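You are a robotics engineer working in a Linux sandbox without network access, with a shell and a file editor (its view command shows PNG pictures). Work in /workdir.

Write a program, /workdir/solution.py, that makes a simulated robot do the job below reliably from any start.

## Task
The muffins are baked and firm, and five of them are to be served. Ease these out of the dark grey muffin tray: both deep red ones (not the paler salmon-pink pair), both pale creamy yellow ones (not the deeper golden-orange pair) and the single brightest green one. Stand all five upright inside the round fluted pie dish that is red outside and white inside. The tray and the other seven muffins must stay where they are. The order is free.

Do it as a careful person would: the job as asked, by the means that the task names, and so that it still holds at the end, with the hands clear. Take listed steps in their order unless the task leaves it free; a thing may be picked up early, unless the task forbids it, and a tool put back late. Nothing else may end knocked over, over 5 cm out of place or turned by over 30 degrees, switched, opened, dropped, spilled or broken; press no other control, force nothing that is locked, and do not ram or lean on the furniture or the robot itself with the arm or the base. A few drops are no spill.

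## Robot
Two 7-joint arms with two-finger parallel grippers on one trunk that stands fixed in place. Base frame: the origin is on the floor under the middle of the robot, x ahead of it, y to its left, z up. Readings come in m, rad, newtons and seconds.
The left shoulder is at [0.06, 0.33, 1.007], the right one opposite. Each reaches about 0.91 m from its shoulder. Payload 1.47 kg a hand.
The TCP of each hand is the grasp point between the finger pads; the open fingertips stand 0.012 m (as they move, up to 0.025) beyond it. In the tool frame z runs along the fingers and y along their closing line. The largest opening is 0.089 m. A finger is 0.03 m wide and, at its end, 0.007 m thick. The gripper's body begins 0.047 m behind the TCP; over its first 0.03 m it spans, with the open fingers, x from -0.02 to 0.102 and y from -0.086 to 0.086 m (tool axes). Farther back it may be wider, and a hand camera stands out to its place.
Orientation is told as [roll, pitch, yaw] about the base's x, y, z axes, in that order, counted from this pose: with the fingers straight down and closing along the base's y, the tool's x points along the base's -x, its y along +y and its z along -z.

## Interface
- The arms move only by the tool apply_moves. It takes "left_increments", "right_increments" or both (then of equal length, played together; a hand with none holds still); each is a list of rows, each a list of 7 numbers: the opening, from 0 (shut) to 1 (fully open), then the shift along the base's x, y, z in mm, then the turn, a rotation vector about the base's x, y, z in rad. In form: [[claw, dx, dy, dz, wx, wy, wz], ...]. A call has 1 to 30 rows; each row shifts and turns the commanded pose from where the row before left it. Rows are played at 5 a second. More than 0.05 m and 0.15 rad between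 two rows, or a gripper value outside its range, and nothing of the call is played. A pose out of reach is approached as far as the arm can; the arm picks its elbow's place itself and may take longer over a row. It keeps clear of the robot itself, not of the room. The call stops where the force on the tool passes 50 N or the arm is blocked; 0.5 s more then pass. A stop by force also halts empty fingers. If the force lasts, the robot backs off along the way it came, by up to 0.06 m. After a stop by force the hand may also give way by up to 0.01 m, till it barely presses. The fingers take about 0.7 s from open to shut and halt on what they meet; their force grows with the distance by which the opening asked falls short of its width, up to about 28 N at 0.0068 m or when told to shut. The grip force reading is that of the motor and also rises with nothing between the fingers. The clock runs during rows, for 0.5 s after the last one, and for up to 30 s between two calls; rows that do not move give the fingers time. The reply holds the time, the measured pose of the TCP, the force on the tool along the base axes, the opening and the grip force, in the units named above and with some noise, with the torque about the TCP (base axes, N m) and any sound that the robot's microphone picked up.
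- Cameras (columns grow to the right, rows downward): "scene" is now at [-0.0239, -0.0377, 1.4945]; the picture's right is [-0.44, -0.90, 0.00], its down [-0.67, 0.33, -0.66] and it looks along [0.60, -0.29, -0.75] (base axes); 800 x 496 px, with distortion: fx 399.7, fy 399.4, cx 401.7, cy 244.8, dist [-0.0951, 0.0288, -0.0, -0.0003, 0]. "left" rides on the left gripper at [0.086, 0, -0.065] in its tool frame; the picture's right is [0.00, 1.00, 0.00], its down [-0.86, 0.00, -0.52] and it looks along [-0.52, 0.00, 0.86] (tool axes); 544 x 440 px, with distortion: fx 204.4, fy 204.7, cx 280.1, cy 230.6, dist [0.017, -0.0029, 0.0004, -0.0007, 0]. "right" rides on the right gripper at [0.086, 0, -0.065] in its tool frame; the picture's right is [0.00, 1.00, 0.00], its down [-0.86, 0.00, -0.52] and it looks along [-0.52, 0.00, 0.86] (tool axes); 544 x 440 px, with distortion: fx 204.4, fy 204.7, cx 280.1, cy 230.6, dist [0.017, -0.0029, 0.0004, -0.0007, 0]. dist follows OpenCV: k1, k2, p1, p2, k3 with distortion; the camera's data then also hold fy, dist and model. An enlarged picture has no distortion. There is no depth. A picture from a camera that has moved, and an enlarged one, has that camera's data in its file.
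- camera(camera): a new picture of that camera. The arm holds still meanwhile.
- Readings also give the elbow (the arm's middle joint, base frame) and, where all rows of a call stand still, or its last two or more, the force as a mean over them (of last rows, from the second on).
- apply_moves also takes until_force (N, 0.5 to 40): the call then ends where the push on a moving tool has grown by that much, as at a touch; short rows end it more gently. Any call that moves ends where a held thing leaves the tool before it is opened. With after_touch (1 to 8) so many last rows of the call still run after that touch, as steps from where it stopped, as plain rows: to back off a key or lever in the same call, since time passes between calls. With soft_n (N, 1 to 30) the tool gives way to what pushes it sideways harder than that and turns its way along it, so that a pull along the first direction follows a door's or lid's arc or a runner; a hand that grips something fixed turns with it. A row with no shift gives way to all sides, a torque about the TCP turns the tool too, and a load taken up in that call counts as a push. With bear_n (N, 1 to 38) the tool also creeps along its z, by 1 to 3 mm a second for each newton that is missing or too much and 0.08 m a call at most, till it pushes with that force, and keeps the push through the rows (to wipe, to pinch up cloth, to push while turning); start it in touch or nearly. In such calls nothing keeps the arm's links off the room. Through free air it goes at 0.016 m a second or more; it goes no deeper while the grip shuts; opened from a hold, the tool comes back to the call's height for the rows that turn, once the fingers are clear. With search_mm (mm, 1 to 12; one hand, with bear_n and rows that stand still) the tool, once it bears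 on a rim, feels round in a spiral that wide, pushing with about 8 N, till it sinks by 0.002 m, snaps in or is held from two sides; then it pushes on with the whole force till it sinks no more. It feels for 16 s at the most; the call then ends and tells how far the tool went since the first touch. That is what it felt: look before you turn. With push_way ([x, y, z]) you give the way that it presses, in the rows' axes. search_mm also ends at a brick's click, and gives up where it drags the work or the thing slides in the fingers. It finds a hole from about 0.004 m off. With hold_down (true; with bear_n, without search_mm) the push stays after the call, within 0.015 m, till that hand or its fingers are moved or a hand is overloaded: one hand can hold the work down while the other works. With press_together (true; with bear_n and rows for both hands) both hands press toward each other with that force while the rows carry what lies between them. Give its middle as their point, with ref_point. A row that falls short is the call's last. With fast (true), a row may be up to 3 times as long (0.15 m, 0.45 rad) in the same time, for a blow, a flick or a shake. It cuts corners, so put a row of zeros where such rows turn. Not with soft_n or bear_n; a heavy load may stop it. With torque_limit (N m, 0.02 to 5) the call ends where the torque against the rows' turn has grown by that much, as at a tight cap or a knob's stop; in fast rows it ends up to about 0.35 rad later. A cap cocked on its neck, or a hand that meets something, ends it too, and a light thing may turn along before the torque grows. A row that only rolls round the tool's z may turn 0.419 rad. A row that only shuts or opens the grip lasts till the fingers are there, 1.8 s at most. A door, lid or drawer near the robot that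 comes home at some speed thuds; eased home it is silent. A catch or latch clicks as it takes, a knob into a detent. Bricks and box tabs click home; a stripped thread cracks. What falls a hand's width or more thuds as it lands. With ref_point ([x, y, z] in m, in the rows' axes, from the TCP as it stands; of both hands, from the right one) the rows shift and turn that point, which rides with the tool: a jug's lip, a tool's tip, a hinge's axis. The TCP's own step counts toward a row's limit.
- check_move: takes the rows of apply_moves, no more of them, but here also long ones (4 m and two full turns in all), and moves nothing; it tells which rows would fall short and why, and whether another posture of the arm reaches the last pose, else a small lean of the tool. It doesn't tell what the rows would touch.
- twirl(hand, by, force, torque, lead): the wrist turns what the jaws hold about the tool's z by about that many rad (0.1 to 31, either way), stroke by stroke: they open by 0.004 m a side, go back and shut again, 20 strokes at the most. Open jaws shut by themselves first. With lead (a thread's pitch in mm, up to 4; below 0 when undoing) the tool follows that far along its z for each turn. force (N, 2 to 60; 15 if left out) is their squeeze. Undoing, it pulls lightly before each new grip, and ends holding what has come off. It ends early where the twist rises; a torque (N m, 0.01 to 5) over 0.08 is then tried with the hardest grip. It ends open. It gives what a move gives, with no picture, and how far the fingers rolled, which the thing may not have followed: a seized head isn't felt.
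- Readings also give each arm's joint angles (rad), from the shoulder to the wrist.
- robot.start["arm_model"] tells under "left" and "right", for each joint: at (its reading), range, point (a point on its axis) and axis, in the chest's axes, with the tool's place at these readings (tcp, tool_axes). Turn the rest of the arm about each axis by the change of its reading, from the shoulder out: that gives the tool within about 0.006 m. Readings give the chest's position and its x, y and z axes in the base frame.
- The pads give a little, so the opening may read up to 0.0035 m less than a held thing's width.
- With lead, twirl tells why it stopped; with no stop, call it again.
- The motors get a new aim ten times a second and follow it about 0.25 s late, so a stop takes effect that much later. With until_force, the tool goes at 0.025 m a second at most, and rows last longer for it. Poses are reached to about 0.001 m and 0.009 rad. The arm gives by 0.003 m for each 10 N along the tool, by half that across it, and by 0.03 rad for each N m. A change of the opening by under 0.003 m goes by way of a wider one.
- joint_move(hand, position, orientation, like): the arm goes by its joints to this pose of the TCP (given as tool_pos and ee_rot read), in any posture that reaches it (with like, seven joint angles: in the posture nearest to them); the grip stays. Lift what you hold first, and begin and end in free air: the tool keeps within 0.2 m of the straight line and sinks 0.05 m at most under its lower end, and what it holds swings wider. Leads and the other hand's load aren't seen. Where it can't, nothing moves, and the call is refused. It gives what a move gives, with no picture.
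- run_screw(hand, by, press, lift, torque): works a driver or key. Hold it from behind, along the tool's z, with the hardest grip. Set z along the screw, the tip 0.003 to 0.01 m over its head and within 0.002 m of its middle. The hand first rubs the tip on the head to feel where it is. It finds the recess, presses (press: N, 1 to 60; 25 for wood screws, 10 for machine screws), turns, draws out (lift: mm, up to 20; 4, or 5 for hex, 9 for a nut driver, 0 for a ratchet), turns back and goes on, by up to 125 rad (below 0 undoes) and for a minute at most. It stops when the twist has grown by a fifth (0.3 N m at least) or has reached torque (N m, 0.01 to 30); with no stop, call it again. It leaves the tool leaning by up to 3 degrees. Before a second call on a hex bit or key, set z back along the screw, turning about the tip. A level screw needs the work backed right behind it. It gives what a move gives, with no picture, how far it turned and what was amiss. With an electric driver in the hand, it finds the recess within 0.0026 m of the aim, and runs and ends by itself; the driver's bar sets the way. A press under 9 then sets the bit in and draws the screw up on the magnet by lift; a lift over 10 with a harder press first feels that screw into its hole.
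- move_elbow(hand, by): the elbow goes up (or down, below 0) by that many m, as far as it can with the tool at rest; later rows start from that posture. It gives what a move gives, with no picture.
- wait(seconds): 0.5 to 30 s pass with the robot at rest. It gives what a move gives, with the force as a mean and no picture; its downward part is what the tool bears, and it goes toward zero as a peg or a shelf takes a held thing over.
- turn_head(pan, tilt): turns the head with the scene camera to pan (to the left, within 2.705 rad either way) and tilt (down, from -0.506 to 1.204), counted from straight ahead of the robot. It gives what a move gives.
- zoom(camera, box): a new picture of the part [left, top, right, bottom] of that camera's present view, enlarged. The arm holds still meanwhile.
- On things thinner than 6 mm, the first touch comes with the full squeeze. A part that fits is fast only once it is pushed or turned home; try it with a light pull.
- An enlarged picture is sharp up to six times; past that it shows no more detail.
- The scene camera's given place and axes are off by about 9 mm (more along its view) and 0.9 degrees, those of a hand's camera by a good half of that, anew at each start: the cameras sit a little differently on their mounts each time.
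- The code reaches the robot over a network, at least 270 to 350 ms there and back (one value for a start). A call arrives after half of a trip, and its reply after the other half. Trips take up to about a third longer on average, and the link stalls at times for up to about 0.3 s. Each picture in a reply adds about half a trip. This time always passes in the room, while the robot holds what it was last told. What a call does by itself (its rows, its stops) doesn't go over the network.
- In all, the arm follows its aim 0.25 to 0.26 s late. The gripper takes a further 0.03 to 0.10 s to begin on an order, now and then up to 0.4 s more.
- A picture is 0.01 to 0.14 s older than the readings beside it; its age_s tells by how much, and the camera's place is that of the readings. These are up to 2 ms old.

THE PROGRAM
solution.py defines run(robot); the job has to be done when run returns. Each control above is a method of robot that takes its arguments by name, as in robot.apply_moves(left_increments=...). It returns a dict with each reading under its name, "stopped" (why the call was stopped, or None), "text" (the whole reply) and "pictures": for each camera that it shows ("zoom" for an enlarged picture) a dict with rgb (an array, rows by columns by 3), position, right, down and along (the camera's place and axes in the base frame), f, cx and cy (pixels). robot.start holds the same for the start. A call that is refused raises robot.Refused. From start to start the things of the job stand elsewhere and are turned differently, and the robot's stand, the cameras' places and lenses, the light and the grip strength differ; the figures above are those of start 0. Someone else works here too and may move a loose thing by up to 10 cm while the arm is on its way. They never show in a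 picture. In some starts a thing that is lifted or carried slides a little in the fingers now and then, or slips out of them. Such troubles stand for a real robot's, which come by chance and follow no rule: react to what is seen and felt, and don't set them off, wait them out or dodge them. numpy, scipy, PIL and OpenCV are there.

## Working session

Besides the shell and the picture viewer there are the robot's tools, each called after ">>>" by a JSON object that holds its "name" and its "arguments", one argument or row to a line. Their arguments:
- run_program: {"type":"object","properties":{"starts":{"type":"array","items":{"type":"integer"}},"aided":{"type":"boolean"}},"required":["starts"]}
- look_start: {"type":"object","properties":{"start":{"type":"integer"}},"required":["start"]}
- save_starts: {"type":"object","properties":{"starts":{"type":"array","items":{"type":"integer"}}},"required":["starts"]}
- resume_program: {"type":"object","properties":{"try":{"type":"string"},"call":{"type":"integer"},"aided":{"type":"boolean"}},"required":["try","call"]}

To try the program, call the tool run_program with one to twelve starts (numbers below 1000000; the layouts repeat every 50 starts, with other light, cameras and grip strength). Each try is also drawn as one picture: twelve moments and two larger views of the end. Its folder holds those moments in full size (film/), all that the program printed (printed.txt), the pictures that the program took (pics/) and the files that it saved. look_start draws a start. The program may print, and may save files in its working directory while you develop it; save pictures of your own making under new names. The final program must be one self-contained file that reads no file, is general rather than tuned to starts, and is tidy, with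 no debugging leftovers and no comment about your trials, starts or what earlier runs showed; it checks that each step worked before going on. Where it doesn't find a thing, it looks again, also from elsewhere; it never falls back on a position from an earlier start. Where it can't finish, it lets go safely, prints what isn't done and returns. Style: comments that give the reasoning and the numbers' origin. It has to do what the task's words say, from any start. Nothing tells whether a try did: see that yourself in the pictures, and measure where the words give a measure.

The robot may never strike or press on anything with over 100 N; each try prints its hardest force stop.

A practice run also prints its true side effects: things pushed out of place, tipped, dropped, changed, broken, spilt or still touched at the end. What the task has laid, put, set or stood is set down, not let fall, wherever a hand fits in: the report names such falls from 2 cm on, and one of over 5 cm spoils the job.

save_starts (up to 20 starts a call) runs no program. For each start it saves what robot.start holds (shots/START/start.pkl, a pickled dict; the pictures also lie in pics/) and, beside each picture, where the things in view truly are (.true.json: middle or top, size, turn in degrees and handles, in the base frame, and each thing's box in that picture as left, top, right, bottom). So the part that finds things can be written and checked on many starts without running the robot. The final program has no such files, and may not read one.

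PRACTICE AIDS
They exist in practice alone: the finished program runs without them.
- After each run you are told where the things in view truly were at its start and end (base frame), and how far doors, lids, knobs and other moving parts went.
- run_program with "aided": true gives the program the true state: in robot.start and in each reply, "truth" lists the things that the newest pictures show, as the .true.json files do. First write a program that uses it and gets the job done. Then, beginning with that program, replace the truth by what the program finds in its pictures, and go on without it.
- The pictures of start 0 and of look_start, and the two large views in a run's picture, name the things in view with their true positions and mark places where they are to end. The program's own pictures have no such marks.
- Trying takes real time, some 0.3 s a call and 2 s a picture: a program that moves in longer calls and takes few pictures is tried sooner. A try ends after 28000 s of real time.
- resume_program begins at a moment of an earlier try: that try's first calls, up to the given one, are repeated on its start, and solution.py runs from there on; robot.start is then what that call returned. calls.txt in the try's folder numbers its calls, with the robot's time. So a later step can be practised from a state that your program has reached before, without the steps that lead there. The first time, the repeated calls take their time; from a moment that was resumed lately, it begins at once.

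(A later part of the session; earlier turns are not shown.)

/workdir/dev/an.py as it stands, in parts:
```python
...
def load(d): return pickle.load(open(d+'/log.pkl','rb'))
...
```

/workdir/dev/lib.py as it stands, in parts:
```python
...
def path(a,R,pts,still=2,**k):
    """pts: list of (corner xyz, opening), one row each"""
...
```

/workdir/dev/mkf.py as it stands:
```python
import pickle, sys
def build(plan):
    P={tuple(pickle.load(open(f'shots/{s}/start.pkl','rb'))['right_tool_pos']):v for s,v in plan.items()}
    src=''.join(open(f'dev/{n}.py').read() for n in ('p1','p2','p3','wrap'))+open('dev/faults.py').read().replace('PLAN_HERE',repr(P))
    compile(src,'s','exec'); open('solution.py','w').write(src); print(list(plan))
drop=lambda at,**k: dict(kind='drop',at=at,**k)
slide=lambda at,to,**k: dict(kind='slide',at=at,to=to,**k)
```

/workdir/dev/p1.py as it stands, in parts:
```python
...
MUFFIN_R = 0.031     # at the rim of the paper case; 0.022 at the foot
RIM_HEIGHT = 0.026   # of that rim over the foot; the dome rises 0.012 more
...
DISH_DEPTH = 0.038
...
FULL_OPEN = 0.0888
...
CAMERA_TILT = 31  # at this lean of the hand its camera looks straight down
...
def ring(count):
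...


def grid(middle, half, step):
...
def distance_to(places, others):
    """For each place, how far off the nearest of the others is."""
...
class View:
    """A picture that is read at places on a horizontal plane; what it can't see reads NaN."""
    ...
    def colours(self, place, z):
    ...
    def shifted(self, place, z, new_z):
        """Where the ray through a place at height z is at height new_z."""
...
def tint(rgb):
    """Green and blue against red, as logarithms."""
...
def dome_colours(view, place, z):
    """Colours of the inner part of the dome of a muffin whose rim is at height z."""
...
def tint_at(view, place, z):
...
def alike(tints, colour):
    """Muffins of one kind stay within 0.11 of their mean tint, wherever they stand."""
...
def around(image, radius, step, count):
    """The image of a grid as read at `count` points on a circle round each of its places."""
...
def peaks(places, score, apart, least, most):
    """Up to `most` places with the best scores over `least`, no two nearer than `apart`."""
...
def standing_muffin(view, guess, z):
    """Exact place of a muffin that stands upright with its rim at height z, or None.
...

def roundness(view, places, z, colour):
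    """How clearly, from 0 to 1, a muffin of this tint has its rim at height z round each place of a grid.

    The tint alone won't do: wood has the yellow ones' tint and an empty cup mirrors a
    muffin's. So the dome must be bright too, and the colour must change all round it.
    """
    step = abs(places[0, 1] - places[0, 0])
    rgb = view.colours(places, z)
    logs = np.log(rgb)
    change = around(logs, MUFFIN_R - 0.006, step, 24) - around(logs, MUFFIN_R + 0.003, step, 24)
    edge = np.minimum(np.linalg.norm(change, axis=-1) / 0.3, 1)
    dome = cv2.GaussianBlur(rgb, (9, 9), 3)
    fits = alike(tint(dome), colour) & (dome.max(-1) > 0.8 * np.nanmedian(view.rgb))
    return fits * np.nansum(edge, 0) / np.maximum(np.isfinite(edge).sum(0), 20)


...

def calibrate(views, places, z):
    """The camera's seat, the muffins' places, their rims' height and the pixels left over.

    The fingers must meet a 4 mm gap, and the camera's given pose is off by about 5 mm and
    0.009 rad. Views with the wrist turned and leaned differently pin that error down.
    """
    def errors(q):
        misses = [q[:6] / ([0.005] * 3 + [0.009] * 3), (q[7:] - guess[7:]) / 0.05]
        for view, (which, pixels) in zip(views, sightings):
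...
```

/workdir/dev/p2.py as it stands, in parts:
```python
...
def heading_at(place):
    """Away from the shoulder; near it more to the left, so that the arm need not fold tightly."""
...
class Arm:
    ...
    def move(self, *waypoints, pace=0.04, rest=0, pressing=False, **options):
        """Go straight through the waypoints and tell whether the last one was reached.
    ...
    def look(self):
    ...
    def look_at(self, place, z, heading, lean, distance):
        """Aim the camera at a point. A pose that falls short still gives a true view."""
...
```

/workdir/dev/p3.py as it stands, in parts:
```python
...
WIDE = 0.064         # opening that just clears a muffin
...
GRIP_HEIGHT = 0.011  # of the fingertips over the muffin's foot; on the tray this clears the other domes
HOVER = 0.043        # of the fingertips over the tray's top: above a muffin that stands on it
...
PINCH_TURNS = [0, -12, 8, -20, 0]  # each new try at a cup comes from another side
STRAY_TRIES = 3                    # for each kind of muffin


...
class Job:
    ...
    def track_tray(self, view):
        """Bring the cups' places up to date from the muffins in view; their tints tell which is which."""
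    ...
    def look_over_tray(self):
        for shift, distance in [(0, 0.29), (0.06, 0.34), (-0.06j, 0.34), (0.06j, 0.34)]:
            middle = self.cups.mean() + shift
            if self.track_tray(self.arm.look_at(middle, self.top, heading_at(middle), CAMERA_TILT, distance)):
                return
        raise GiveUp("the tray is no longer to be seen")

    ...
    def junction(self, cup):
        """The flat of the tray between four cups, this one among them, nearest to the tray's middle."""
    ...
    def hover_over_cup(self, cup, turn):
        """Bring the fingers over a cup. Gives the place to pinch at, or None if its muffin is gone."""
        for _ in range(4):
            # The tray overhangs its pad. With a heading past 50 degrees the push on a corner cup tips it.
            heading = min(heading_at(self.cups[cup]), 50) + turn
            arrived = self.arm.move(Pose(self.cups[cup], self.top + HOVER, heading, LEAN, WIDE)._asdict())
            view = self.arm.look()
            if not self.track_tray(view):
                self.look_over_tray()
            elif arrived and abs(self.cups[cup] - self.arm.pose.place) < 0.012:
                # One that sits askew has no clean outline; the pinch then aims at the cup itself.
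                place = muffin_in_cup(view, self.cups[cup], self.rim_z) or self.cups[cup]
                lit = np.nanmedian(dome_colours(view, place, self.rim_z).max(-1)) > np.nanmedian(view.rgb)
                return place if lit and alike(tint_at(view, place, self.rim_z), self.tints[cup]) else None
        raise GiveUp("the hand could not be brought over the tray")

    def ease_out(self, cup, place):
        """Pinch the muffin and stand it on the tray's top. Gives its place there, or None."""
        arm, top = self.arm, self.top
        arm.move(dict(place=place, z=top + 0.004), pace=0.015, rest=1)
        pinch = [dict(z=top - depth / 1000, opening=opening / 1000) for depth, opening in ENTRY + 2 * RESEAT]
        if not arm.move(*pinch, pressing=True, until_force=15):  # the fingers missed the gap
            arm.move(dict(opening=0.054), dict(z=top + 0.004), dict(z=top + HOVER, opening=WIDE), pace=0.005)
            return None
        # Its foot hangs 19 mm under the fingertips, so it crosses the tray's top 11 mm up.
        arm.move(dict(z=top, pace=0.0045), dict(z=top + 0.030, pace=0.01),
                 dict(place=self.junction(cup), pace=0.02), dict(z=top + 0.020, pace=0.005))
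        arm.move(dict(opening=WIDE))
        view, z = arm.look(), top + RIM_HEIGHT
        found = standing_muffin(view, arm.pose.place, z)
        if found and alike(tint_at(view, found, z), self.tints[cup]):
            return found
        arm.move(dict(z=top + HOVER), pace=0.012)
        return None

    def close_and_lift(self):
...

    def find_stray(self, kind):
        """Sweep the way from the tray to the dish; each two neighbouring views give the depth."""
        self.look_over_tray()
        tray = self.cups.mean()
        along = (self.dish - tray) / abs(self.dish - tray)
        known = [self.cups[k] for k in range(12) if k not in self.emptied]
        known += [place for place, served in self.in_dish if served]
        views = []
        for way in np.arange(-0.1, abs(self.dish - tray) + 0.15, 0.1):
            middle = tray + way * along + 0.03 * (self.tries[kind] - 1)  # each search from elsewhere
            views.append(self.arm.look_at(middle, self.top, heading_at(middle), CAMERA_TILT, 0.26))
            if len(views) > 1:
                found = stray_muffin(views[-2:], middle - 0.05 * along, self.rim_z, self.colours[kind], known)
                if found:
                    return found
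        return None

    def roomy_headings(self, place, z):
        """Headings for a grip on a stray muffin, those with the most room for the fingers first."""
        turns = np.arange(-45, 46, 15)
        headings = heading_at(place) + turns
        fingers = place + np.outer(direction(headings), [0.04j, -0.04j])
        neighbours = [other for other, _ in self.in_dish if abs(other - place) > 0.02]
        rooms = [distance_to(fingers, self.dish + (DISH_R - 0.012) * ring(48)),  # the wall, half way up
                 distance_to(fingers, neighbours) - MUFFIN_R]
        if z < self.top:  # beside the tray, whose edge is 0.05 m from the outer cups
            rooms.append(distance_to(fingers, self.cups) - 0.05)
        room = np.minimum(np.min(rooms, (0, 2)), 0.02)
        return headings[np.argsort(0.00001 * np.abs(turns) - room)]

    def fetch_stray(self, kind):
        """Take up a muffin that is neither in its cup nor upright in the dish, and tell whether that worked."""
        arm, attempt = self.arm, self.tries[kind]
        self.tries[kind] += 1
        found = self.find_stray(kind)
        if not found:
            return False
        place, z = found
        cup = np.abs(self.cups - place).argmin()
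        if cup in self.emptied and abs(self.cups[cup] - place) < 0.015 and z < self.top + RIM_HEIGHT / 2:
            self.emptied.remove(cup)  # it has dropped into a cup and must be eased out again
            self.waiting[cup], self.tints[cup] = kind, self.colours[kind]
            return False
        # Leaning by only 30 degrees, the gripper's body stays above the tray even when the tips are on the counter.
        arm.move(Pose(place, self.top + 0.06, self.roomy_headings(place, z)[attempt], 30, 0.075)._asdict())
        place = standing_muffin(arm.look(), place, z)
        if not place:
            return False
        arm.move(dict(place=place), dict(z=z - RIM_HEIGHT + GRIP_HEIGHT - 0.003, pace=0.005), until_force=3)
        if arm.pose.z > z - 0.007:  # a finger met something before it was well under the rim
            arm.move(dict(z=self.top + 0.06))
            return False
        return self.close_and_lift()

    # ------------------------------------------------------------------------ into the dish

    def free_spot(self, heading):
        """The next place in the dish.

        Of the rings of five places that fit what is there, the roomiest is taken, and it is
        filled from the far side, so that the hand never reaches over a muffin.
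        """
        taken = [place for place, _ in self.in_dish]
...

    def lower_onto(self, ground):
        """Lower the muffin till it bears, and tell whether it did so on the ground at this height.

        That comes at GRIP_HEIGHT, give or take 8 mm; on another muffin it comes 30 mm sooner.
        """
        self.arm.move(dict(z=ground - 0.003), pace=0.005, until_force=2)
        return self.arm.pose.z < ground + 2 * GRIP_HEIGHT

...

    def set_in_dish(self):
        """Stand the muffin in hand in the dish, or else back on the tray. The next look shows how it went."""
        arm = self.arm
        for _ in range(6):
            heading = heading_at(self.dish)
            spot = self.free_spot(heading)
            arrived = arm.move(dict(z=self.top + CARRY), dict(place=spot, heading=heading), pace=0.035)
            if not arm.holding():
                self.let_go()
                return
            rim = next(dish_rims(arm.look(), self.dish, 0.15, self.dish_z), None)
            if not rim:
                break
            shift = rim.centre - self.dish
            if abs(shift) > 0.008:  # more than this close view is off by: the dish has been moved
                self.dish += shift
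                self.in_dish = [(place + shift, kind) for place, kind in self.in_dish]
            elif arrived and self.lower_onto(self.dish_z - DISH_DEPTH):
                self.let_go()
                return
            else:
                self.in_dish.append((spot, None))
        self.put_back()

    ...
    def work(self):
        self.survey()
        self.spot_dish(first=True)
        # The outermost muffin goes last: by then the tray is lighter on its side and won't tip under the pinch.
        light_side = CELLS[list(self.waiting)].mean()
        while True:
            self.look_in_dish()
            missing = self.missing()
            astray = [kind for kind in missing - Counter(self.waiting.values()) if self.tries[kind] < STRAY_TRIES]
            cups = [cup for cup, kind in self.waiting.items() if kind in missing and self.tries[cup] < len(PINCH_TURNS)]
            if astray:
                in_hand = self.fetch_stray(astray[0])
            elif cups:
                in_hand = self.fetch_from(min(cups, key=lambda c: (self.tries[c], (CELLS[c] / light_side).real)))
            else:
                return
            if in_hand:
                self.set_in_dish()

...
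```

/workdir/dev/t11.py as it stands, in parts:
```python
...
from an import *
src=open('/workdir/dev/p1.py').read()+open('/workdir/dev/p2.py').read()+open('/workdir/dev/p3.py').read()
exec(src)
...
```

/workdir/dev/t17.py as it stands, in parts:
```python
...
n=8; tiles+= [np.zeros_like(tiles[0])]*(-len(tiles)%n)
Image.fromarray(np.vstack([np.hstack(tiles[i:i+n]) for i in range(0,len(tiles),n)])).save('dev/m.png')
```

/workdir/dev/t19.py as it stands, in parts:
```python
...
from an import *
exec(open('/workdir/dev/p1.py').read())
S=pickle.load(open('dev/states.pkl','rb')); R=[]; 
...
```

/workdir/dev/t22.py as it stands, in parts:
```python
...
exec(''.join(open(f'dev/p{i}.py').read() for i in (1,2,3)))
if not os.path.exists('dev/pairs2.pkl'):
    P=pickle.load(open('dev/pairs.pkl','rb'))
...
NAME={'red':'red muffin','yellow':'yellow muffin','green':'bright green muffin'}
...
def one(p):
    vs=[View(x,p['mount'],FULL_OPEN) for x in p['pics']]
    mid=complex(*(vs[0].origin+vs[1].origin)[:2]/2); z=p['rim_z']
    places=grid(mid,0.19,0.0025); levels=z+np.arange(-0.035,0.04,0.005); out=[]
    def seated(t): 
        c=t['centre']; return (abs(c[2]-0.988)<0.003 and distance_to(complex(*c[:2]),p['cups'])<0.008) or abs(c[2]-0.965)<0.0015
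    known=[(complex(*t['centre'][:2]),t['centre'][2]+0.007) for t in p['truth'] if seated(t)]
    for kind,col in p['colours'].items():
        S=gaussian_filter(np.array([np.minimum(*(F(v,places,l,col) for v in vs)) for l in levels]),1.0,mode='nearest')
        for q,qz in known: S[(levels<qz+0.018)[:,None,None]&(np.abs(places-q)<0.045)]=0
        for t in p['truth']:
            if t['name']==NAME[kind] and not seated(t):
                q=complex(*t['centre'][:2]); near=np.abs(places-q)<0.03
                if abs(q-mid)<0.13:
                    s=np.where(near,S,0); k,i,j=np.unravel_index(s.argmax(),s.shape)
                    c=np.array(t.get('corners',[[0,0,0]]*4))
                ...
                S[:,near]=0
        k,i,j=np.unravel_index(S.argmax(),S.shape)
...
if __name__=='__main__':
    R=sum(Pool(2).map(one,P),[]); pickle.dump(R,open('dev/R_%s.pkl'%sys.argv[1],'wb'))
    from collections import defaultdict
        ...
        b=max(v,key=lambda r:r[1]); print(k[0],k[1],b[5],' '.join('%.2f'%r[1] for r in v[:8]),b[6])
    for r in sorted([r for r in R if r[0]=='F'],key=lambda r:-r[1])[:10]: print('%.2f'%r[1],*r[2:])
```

```bash
cd /workdir; cat /tmp/bash_jobs.1000/05c2b8db4494/stdout; python - <<'E'
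import pickle,sys,cv2,numpy as np
exec(open('dev/p1.py').read())
P=pickle.load(open('dev/pairs2.pkl','rb'))
R=pickle.load(open('dev/R_old.pkl','rb'))
seen=set(); tiles=[]
for r in R:
    if r[0]!='T': continue
    key=(r[2],r[4],tuple(np.round(r[5],2)))
    if key in seen: continue
    seen.add(key)
    p=[p for p in P if p['run'][5:]==r[2] and p['i']==r[3]][0]
    v=View(p['pics'][1],p['mount']); g=grid(complex(*r[5][:2]),0.06,0.00075)
    im=np.nan_to_num(v.colours(g,r[5][2]+0.007)).clip(0,255).astype(np.uint8)[:,:,::-1].copy()
    cv2.putText(im,f'{r[2][1:3]}_{r[2][9:]} {r[4][0]} {r[5][2]}',(2,12),0,0.4,(255,255,255)); tiles.append(im)
tiles+=[tiles[0]*0]*(-len(tiles)%7)
cv2.imwrite('dev/m.png',np.vstack([np.hstack(tiles[i:i+7]) for i in range(0,len(tiles),7)]))
E
```

```text
021_start0 green [0.477, -0.334, 1.015] 0.49 dz-12 dx6 tilt7
021_start7 green [0.49, -0.632, 0.959] 0.40 dz-5 dx3 tilt7
021_start6 green [0.583, -0.318, 0.998] 0.00 0.00 0.00 0.00 0.00 0.00 0.00 0.00 dz-45 dx226 tilt16
021_start6 yellow [0.531, -0.333, 1.015] 0.71 0.66 0.55 dz-12 dx5 tilt1
021_start9 red [0.478, -0.282, 1.015] 0.70 dz-2 dx2 tilt1
016_start24 yellow [0.546, -0.52, 0.974] 0.71 0.59 0.49 0.72 0.61 0.75 0.69 dz-11 dx3 tilt17
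016_start24 red [0.528, -0.263, 0.996] 0.00 0.00 dz-43 dx315 tilt18
016_start25 yellow [0.542, -0.52, 0.958] 0.86 0.89 0.89 0.88 dz-4 dx1 tilt3
016_start25 green [0.517, -0.609, 0.958] 0.00 0.00 0.00 dz-4 dx269 tilt5
016_start25 red [0.561, -0.402, 1.008] 0.62 0.69 0.68 dz-4 dx2 tilt8
016_start25 yellow [0.557, -0.817, 0.974] 0.42 0.42 0.40 0.35 dz-20 dx3 tilt9
016_start26 yellow [0.533, -0.545, 0.963] 0.03 0.62 0.71 0.62 0.66 dz-10 dx3 tilt20
016_start26 green [0.609, -0.514, 0.958] 0.00 0.00 0.00 dz-5 dx266 tilt2
016_start26 red [0.513, -0.777, 0.975] 0.28 0.12 0.00 0.00 dz-22 dx8 tilt17
016_start26 red [0.582, -0.284, 1.0] 0.00 0.00 dz-47 dx310 tilt16
016_start29 green [0.493, -0.618, 0.972] 0.00 0.00 0.00 0.00 0.00 0.00 dz-18 dx270 tilt3
016_start29 yellow [0.503, -0.427, 0.967] 0.41 0.27 0.34 0.44 0.46 dz-13 dx6 tilt5
016_start29 red [0.511, -0.272, 0.996] 0.26 0.36 dz-17 dx8 tilt20
016_start38 red [0.491, -0.386, 0.97] 0.00 0.00 0.00 0.00 0.00 0.00 0.00 0.00 dz-15 dx231 tilt14
016_start38 yellow [0.542, -0.317, 0.967] 0.66 0.71 0.66 0.64 0.05 dz-12 dx8 tilt9
016_start38 red [0.522, -0.13, 0.996] 0.19 0.13 dz-26 dx16 tilt9
0.82 016_start29 97 yellow (0.546-0.552j) 0.991
0.81 016_start29 95 yellow (0.542-0.55j) 0.991
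0.80 016_start29 91 yellow (0.549-0.555j) 0.991
0.79 016_start29 77 yellow (0.541-0.554j) 0.991
0.79 016_start29 85 yellow (0.547-0.552j) 0.991
0.79 016_start29 89 yellow (0.544-0.549j) 0.991
0.76 016_start29 79 yellow (0.546-0.558j) 0.991
0.76 016_start38 79 yellow (0.49-0.386j) 0.972
0.75 016_start29 83 yellow (0.542-0.545j) 0.991
0.72 021_start6 75 yellow (0.721-0.556j) 0.96
```

View /workdir/dev/m.png

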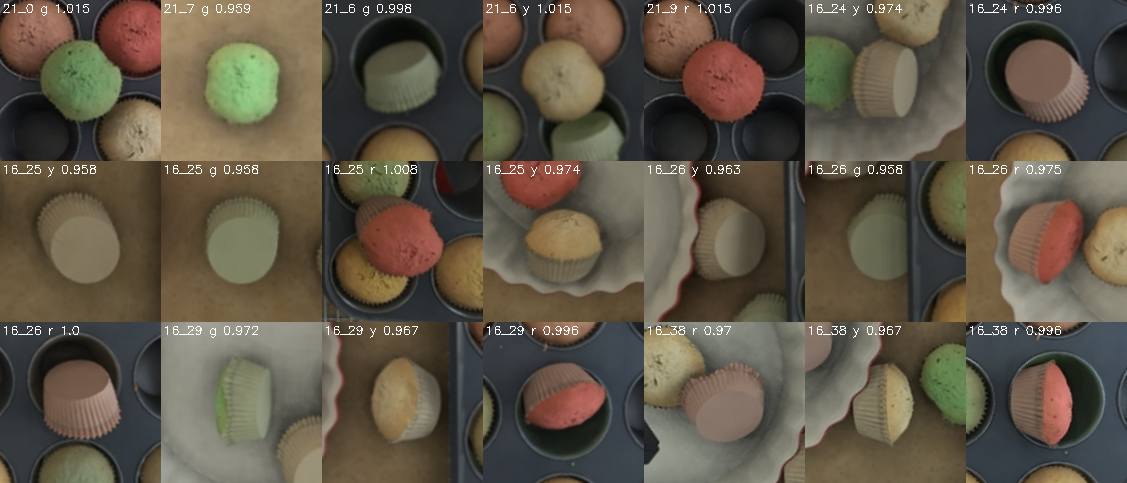

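```bash
cd /workdir; python - <<'E'
s=open('dev/t22.py').read()
s=s.replace("known=[(complex(*t['centre'][:2]),t['centre'][2]+0.007) for t in p['truth'] if seated(t)]","pass")
s=s.replace("        for q,qz in known: S[(levels<qz+0.018)[:,None,None]&(np.abs(places-q)<0.045)]=0\n",
"""        known=[(complex(*t['centre'][:2]),t['centre'][2]+0.007) for t in p['truth'] if seated(t) and t['name']==NAME[kind]]
        for s_,l in zip(S,levels):
            s_[distance_to(places,[v.shifted(q,qz,l) for q,qz in known for v in vs])<0.025]=0
""")
s=s.replace("if abs(q-mid)<0.13:","if abs(q-mid)<0.17:").replace("[:10]: print","[:24:2]: print").replace("near=np.abs(places-q)<0.03","near=np.abs(places-q)<0.04")
s=s.replace("Pool(2).map(one,P)","Pool(2).map(one,[p for p in P if '021' in p['run']])")
open('dev/t23.py','w').write(s)
E
time python dev/t23.py old
```

```text
021_start0 green [0.477, -0.334, 1.015] 0.97 dz3 dx3 tilt7
021_start7 green [0.49, -0.632, 0.959] 0.00 0.94 dz-5 dx3 tilt7
021_start1 red [0.431, -0.151, 0.996] 0.00 dz-43 dx279 tilt6
021_start6 green [0.583, -0.318, 0.998] 0.00 0.00 0.00 0.00 0.00 0.00 0.00 0.00 dz-45 dx226 tilt16
021_start6 yellow [0.531, -0.333, 1.015] 0.83 0.83 0.69 0.86 dz-22 dx7 tilt1
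021_start9 red [0.478, -0.282, 1.015] 0.98 dz3 dx2 tilt1
0.89 021_start6 37 yellow (0.571-0.328j) 1.02
0.86 021_start6 35 yellow (0.568-0.322j) 1.015
0.83 021_start1 119 yellow (0.667-0.43j) 0.96
0.81 021_start1 115 yellow (0.683-0.424j) 0.96
0.81 021_start6 75 yellow (0.714-0.513j) 0.96
0.81 021_start6 59 yellow (0.711-0.537j) 0.96
0.80 021_start6 53 yellow (0.744-0.424j) 0.96
0.80 021_start1 62 yellow (0.521-0.128j) 0.99
0.80 021_start7 36 yellow (0.66-0.52j) 0.971
0.79 021_start6 102 yellow (0.572-0.127j) 0.99
0.79 021_start6 71 yellow (0.726-0.426j) 0.96
0.78 021_start0 34 yellow (0.519-0.176j) 0.99
real	3m2.654s
user	4m53.855s
sys	0m29.620s
```

```bash
cd /workdir; cat > dev/t24.py <<'E'
import sys,glob,pickle,os; sys.path.insert(0,'dev')
from an import load
exec(''.join(open(f'dev/p{i}.py').read() for i in (1,2,3)))
# brightness of full and empty cups against the picture's median, and tint distance
full=[];empty=[]
for r in sorted(glob.glob('runs/02[01]_*')+glob.glob('runs/013_*')):
    L=load(r)
    M=[t for d in L[:10] for t in d.get('truth',[]) if t['name'].endswith('muffin')]
    tin=[t for t in L[0]['truth'] if t['name']=='muffin tin'][0]; cups=complex(*tin['centre'][:2])+CELLS*PITCH*1j
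    op=0.088
    for i,d in enumerate(L):
        op=d.get('right_opening',op)
        w=''.join(d.get('who') or '')
        if d['call']!='camera' or not any(k in w for k in ('look_over','find_stray','hover')): continue
        v=View(d['pictures']['right'],opening=op); med=np.nanmedian(v.rgb)
        T=[t for t in d['truth'] if t['name'].endswith('muffin')]
        for k in (2,3,5,6,7,10,11):
            c=cups[k]; col=dome_colours(v,c,0.9955).max(-1)
            if np.isfinite(col).mean()<0.9 or abs(c-complex(*v.origin[:2]))>0.16: continue
            t=min(T,key=lambda t:abs(complex(*t['centre'][:2])-c)); dist=abs(complex(*t['centre'][:2])-c)
            if dist<0.008 and t['centre'][2]<0.991 and t['name'][:3] in('red','yel','bri'): full.append((np.nanmedian(col)/med,r,i,k,'hover' in w))
            elif dist>0.05: empty.append((np.nanmedian(col)/med,r,i,k,'hover' in w))
for h in (True,False):
    print(h,'full',len(full),[(round(float(x[0]),2),)+x[1:4] for x in sorted(x for x in full if x[4]==h)[:3]]); print('empty',len(empty),[(round(float(x[0]),2),)+x[1:4] for x in sorted(x for x in empty if x[4]==h)[-4:]])
E
python dev/t24.py 2>&1 | grep -v Warn
```

```text
True full 660 [(1.41, 'runs/013_start11', 16, 5), (1.52, 'runs/021_start3', 14, 5), (1.55, 'runs/020_start1210', 14, 5)]
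empty 162 [(0.76, 'runs/020_start1210', 78, 6), (0.76, 'runs/021_start1', 91, 6), (0.78, 'runs/020_start732', 78, 6), (0.81, 'runs/021_start3', 107, 6)]
False full 660 [(1.61, 'runs/013_start11', 10, 5), (1.77, 'runs/021_start1', 117, 5), (1.78, 'runs/021_start1', 103, 5)]
empty 162 [(0.57, 'runs/021_start0', 85, 5), (0.57, 'runs/021_start1', 95, 6), (0.58, 'runs/021_start3', 72, 5), (0.59, 'runs/021_start7', 32, 5)]
```

```bash
cd /workdir; cp dev/p1.py dev/p1_020.py; cp dev/p3.py dev/p3_020.py; python - <<'E'
s=open('dev/p1.py').read()
a=s.index('def roundness('); b=s.index('def calibrate(')
s=s[:a]+'''def cup_holds(view, cup, z, colour):
    """Whether a muffin of this tint sits in a cup, straight or askew.

    An empty cup mirrors a muffin's tint, but with at most 0.8 of the picture's median
    brightness, where a dome has 1.4 or more.
    """
    lit = np.nanmedian(dome_colours(view, cup, z).max(-1)) > np.nanmedian(view.rgb)
    return lit and alike(tint_at(view, cup, z), colour)


def roundness(view, places, z, colour):
    """How clearly, from 0 to 1, a muffin of this tint has its rim at height z round each place of a grid.

    The tint alone won't do, since wood has that of the yellow ones: the colour must also
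    change all round the place.
    """
    step = abs(places[0, 1] - places[0, 0])
    rgb = view.colours(places, z)
    logs = np.log(rgb)
    change = around(logs, MUFFIN_R - 0.006, step, 24) - around(logs, MUFFIN_R + 0.003, step, 24)
    edge = np.minimum(np.linalg.norm(change, axis=-1) / 0.3, 1)
    dome = cv2.GaussianBlur(rgb, (9, 9), 3)
    fits = alike(tint(dome), colour) & (dome.max(-1) > 0.8 * np.nanmedian(view.rgb))
    return fits * np.nansum(edge, 0) / np.maximum(np.isfinite(edge).sum(0), 20)


def likely_strays(views, places, z, colour, twins):
    """Places at which two neighbouring views of a sweep both show such a muffin, best first.

    twins are the place and height of the muffins of this tint that are accounted for. A wire
    rack can score as high as a muffin on a like ground, so each place needs a closer look.
    """
    scores = np.array([roundness(view, places, z, colour)
                       * (distance_to(places, [view.shifted(*twin, z) for twin in twins]) > 0.025)
                       for view in views])
    return peaks(places, gaussian_filter(np.minimum(scores[1:], scores[:-1]).max(0), 1), 0.04, 0.7, 3)


'''+s[b:]
open('dev/p1.py','w').write(s)

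s=open('dev/p3.py').read()
s=s.replace('''STRAY_TRIES = 3                    # for each kind of muffin
''','')
s=s.replace('''            if self.track_tray(self.arm.look_at(middle, self.top, heading_at(middle), CAMERA_TILT, distance)):
                return
''','''            view = self.arm.look_at(middle, self.top, heading_at(middle), CAMERA_TILT, distance)
            if self.track_tray(view):
                return view
''')
s=s.replace('''                lit = np.nanmedian(dome_colours(view, place, self.rim_z).max(-1)) > np.nanmedian(view.rgb)
                return place if lit and alike(tint_at(view, place, self.rim_z), self.tints[cup]) else None
''','''                return place if cup_holds(view, place, self.rim_z, self.tints[cup]) else None
''')
s=s.replace('''        arm.move(dict(z=top, pace=0.0045), dict(z=top + 0.030, pace=0.01),
                 dict(place=self.junction(cup), pace=0.02), dict(z=top + 0.020, pace=0.005))
        arm.move(dict(opening=WIDE))
        view, z = arm.look(), top + RIM_HEIGHT
        found = standing_muffin(view, arm.pose.place, z)
        if found and alike(tint_at(view, found, z), self.tints[cup]):
            return found
        arm.move(dict(z=top + HOVER), pace=0.012)
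        return None
''','''        carried = arm.move(dict(z=top, pace=0.0045), dict(z=top + 0.030, pace=0.01),
                           dict(place=self.junction(cup), pace=0.02), dict(z=top + 0.020, pace=0.005))
        arm.move(dict(opening=WIDE))
        found = carried and self.standing_below(top + RIM_HEIGHT, self.tints[cup])
        if not found:
            arm.move(dict(z=top + HOVER), pace=0.012)
        return found
''')
s=s.replace('''    def ease_out(self, cup, place):''','''    def standing_below(self, z, colour):
        """Exact place of an upright muffin of this tint at the fingers, with its rim at height z, or None."""
        view = self.arm.look()
        found = standing_muffin(view, self.arm.pose.place, z)
        return found if found and alike(tint_at(view, found, z), colour) else None

    def ease_out(self, cup, place):''')
a=s.index('    def find_stray('); b=s.index('    def roomy_headings(')
s=s[:a]+'''    def sweep(self, kind):
        """Search the way from the tray to the dish; gives the places and rim heights worth a closer look."""
        tray = self.cups.mean()
        span, along = abs(self.dish - tray), (self.dish - tray) / abs(self.dish - tray)
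        aside = 0.04j * along * (self.tries[kind] % 3 - 1)  # each search looks from elsewhere
        stops = tray + aside + along * np.arange(-0.1, span + 0.15, 0.1)
        views = [self.arm.look_at(stop, self.top, heading_at(stop), CAMERA_TILT, 0.26) for stop in stops]
        on_tray = self.top + RIM_HEIGHT + 0.002             # a little more, as it may rest on a dome
        low = self.dish_z - DISH_DEPTH + RIM_HEIGHT - 0.003  # between the dish's floor and the counter
        twins = [(self.cups[cup], self.rim_z) for cup, other in self.waiting.items() if other == kind]
        twins += [(place, low) for place, other in self.in_dish if other == kind]
        for z, places in [(on_tray, grid(tray, 0.18, 0.0025)), (low, grid(stops.mean(), span / 2 + 0.2, 0.0025))]:
            for place in likely_strays(views, places, z, self.colours[kind], twins):
                yield place, z

'''+s[b:]
a=s.index('    def fetch_stray('); b=s.index('    # ------------------------------------------------------------------------ into the dish')
s=s[:a]+'''    def fetch_stray(self, kind):
        """Take up a muffin that has left the hand on the way, and tell whether that worked."""
        arm, colour = self.arm, self.colours[kind]
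        attempt = self.tries[kind]
        self.tries[kind] += 1
        view = self.look_over_tray()
        for cup in self.emptied:
            if cup_holds(view, self.cups[cup], self.rim_z, colour):  # it must be eased out again
                self.emptied.remove(cup)
                self.waiting[cup], self.tints[cup] = kind, colour
                return False
        for guess, z in self.sweep(kind):
            # At a lean of 30 degrees the gripper's body stays above the tray even with the tips on the counter.
            arm.move(Pose(guess, self.top + 0.06, self.roomy_headings(guess, z)[attempt], 30, 0.075)._asdict())
            place = self.standing_below(z, colour)
            if not place:
                continue
            arm.move(dict(place=place), dict(z=z - RIM_HEIGHT + GRIP_HEIGHT - 0.003, pace=0.005), until_force=3)
            if arm.pose.z < z - 0.007:  # else a finger met something before it was well under the rim
                return self.close_and_lift()
            arm.move(dict(z=self.top + 0.06))
        return False

'''+s[b:]
s=s.replace('''            astray = [kind for kind in missing - Counter(self.waiting.values()) if self.tries[kind] < STRAY_TRIES]
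            cups = [cup for cup, kind in self.waiting.items() if kind in missing and self.tries[cup] < len(PINCH_TURNS)]
''','''            cups = [cup for cup, kind in self.waiting.items() if kind in missing and self.tries[cup] < len(PINCH_TURNS)]
            searches = 2 if cups else 5  # a stray goes first, since it lies in the way of the others
            astray = [kind for kind in missing - Counter(self.waiting.values()) if self.tries[kind] < searches]
''')
open('dev/p3.py','w').write(s)
E
sed -i "s/'find_stray', /'standing_below', /" dev/faults.py
cat > dev/t25.py <<'E'
import sys,pickle,time
exec(''.join(open(f'dev/p{i}.py').read() for i in (1,2,3)))
P=pickle.load(open('dev/pairs.pkl','rb'))
NAME={'red':'red muffin','yellow':'yellow muffin','green':'bright green muffin'}
for p in P:
    vs=[View(x,p['mount'],FULL_OPEN) for x in p['pics']]; o=[]
    for t in p['truth']:
        if t['centre'][2]>1.005:
            kind=[k for k in NAME if NAME[k]==t['name']][0]; q=complex(*t['centre'][:2])
            tw=[(complex(*u['centre'][:2]),u['centre'][2]+0.007) for u in p['truth'] if u['name']==t['name'] and u['centre'][2]<0.991]
            g=grid(p['cups'].mean(),0.18,0.0025); z=p['rim_z']+0.0295
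            f=likely_strays(vs,g,z,p['colours'][kind],tw)
            sc=[roundness(v,g,z,p['colours'][kind])[np.abs(g-q)<0.012].max() for v in vs]
            o.append((kind,t['centre'],np.round(np.abs(f-q)*1000),np.round(sc,2),[bool(standing_muffin(v,q,z)) for v in vs]))
    if o: print(p['run'][5:],p['i'],o)
E
python dev/t25.py
```

```text
021_start0 34 [('green', [0.477, -0.334, 1.015], array([2.]), array([1., 1.]), [True, True])]
021_start0 67 [('yellow', [0.5, -0.494, 1.015], array([], dtype=float64), array([0. , 0.4]), [False, False])]
021_start0 77 [('yellow', [0.5, -0.494, 1.015], array([], dtype=float64), array([0.  , 0.45]), [False, False])]
021_start0 87 [('yellow', [0.5, -0.494, 1.015], array([], dtype=float64), array([0., 0.]), [False, False])]
021_start6 102 [('yellow', [0.531, -0.333, 1.015], array([11.]), array([0.94, 1.  ]), [True, True])]
021_start6 112 [('yellow', [0.531, -0.333, 1.015], array([16.]), array([0.79, 0.99]), [False, True])]
021_start6 122 [('yellow', [0.531, -0.333, 1.015], array([], dtype=float64), array([0.5, 1. ]), [False, True])]
021_start6 124 [('yellow', [0.531, -0.333, 1.015], array([  8., 191., 197.]), array([1. , 0.9]), [True, False])]
021_start9 49 [('yellow', [0.455, -0.418, 1.019], array([212.]), array([0.  , 0.95]), [False, True])]
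021_start9 59 [('yellow', [0.455, -0.418, 1.019], array([], dtype=float64), array([0.  , 0.85]), [False, False])]
021_start9 69 [('yellow', [0.455, -0.418, 1.019], array([210.]), array([0., 0.]), [False, False])]
021_start9 109 [('yellow', [0.428, -0.376, 1.018], array([], dtype=float64), array([0., 1.]), [False, True]), ('red', [0.478, -0.282, 1.015], array([3.]), array([1., 1.]), [True, True])]
```

```bash
cd /workdir; python - <<'E'
s=open('dev/p3.py').read()
s=s.replace('''        view = self.arm.look()
        found = standing_muffin(view, self.arm.pose.place, z)
        return found if found and alike(tint_at(view, found, z), colour) else None
''','''        view = self.arm.look()
        for shift in [0, *(0.012 * ring(6))]:  # an outline is only found from about this near
            found = standing_muffin(view, self.arm.pose.place + shift, z)
            if found and alike(tint_at(view, found, z), colour):
                return found
        return None
''')
open('dev/p3.py','w').write(s)
import sys; sys.path.insert(0,'dev')
from mkf import *
build({
 0:[('set_in_dish',1,drop(0.15)),('set_in_dish',3,drop(0.55))],
 9:[('set_in_dish',2,drop(0.3)),('set_in_dish',4,drop(0.55))],
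 1:[('ease_out',1,drop(0.15,skip=2)),('ease_out',3,drop(0.45,skip=2)),('ease_out',6,drop(0.85,skip=2))],
 3:[('set_in_dish',2,drop(0.6)),('set_in_dish',4,drop(0.9))],
 4:[('set_in_dish',1,drop(0.25)),('set_in_dish',3,drop(0.95))],
 15:[('set_in_dish',2,drop(0.55)),('close_and_lift',4,drop(0.3,skip=1))],
 27:[('set_in_dish',2,drop(0.5)),('lower_onto',3,drop(0.4))],
 21:[('set_in_dish',3,drop(0.4)),('set_in_dish',5,drop(0.35))],
})
E
```

```text
[0, 9, 1, 3, 4, 15, 27, 21]
```

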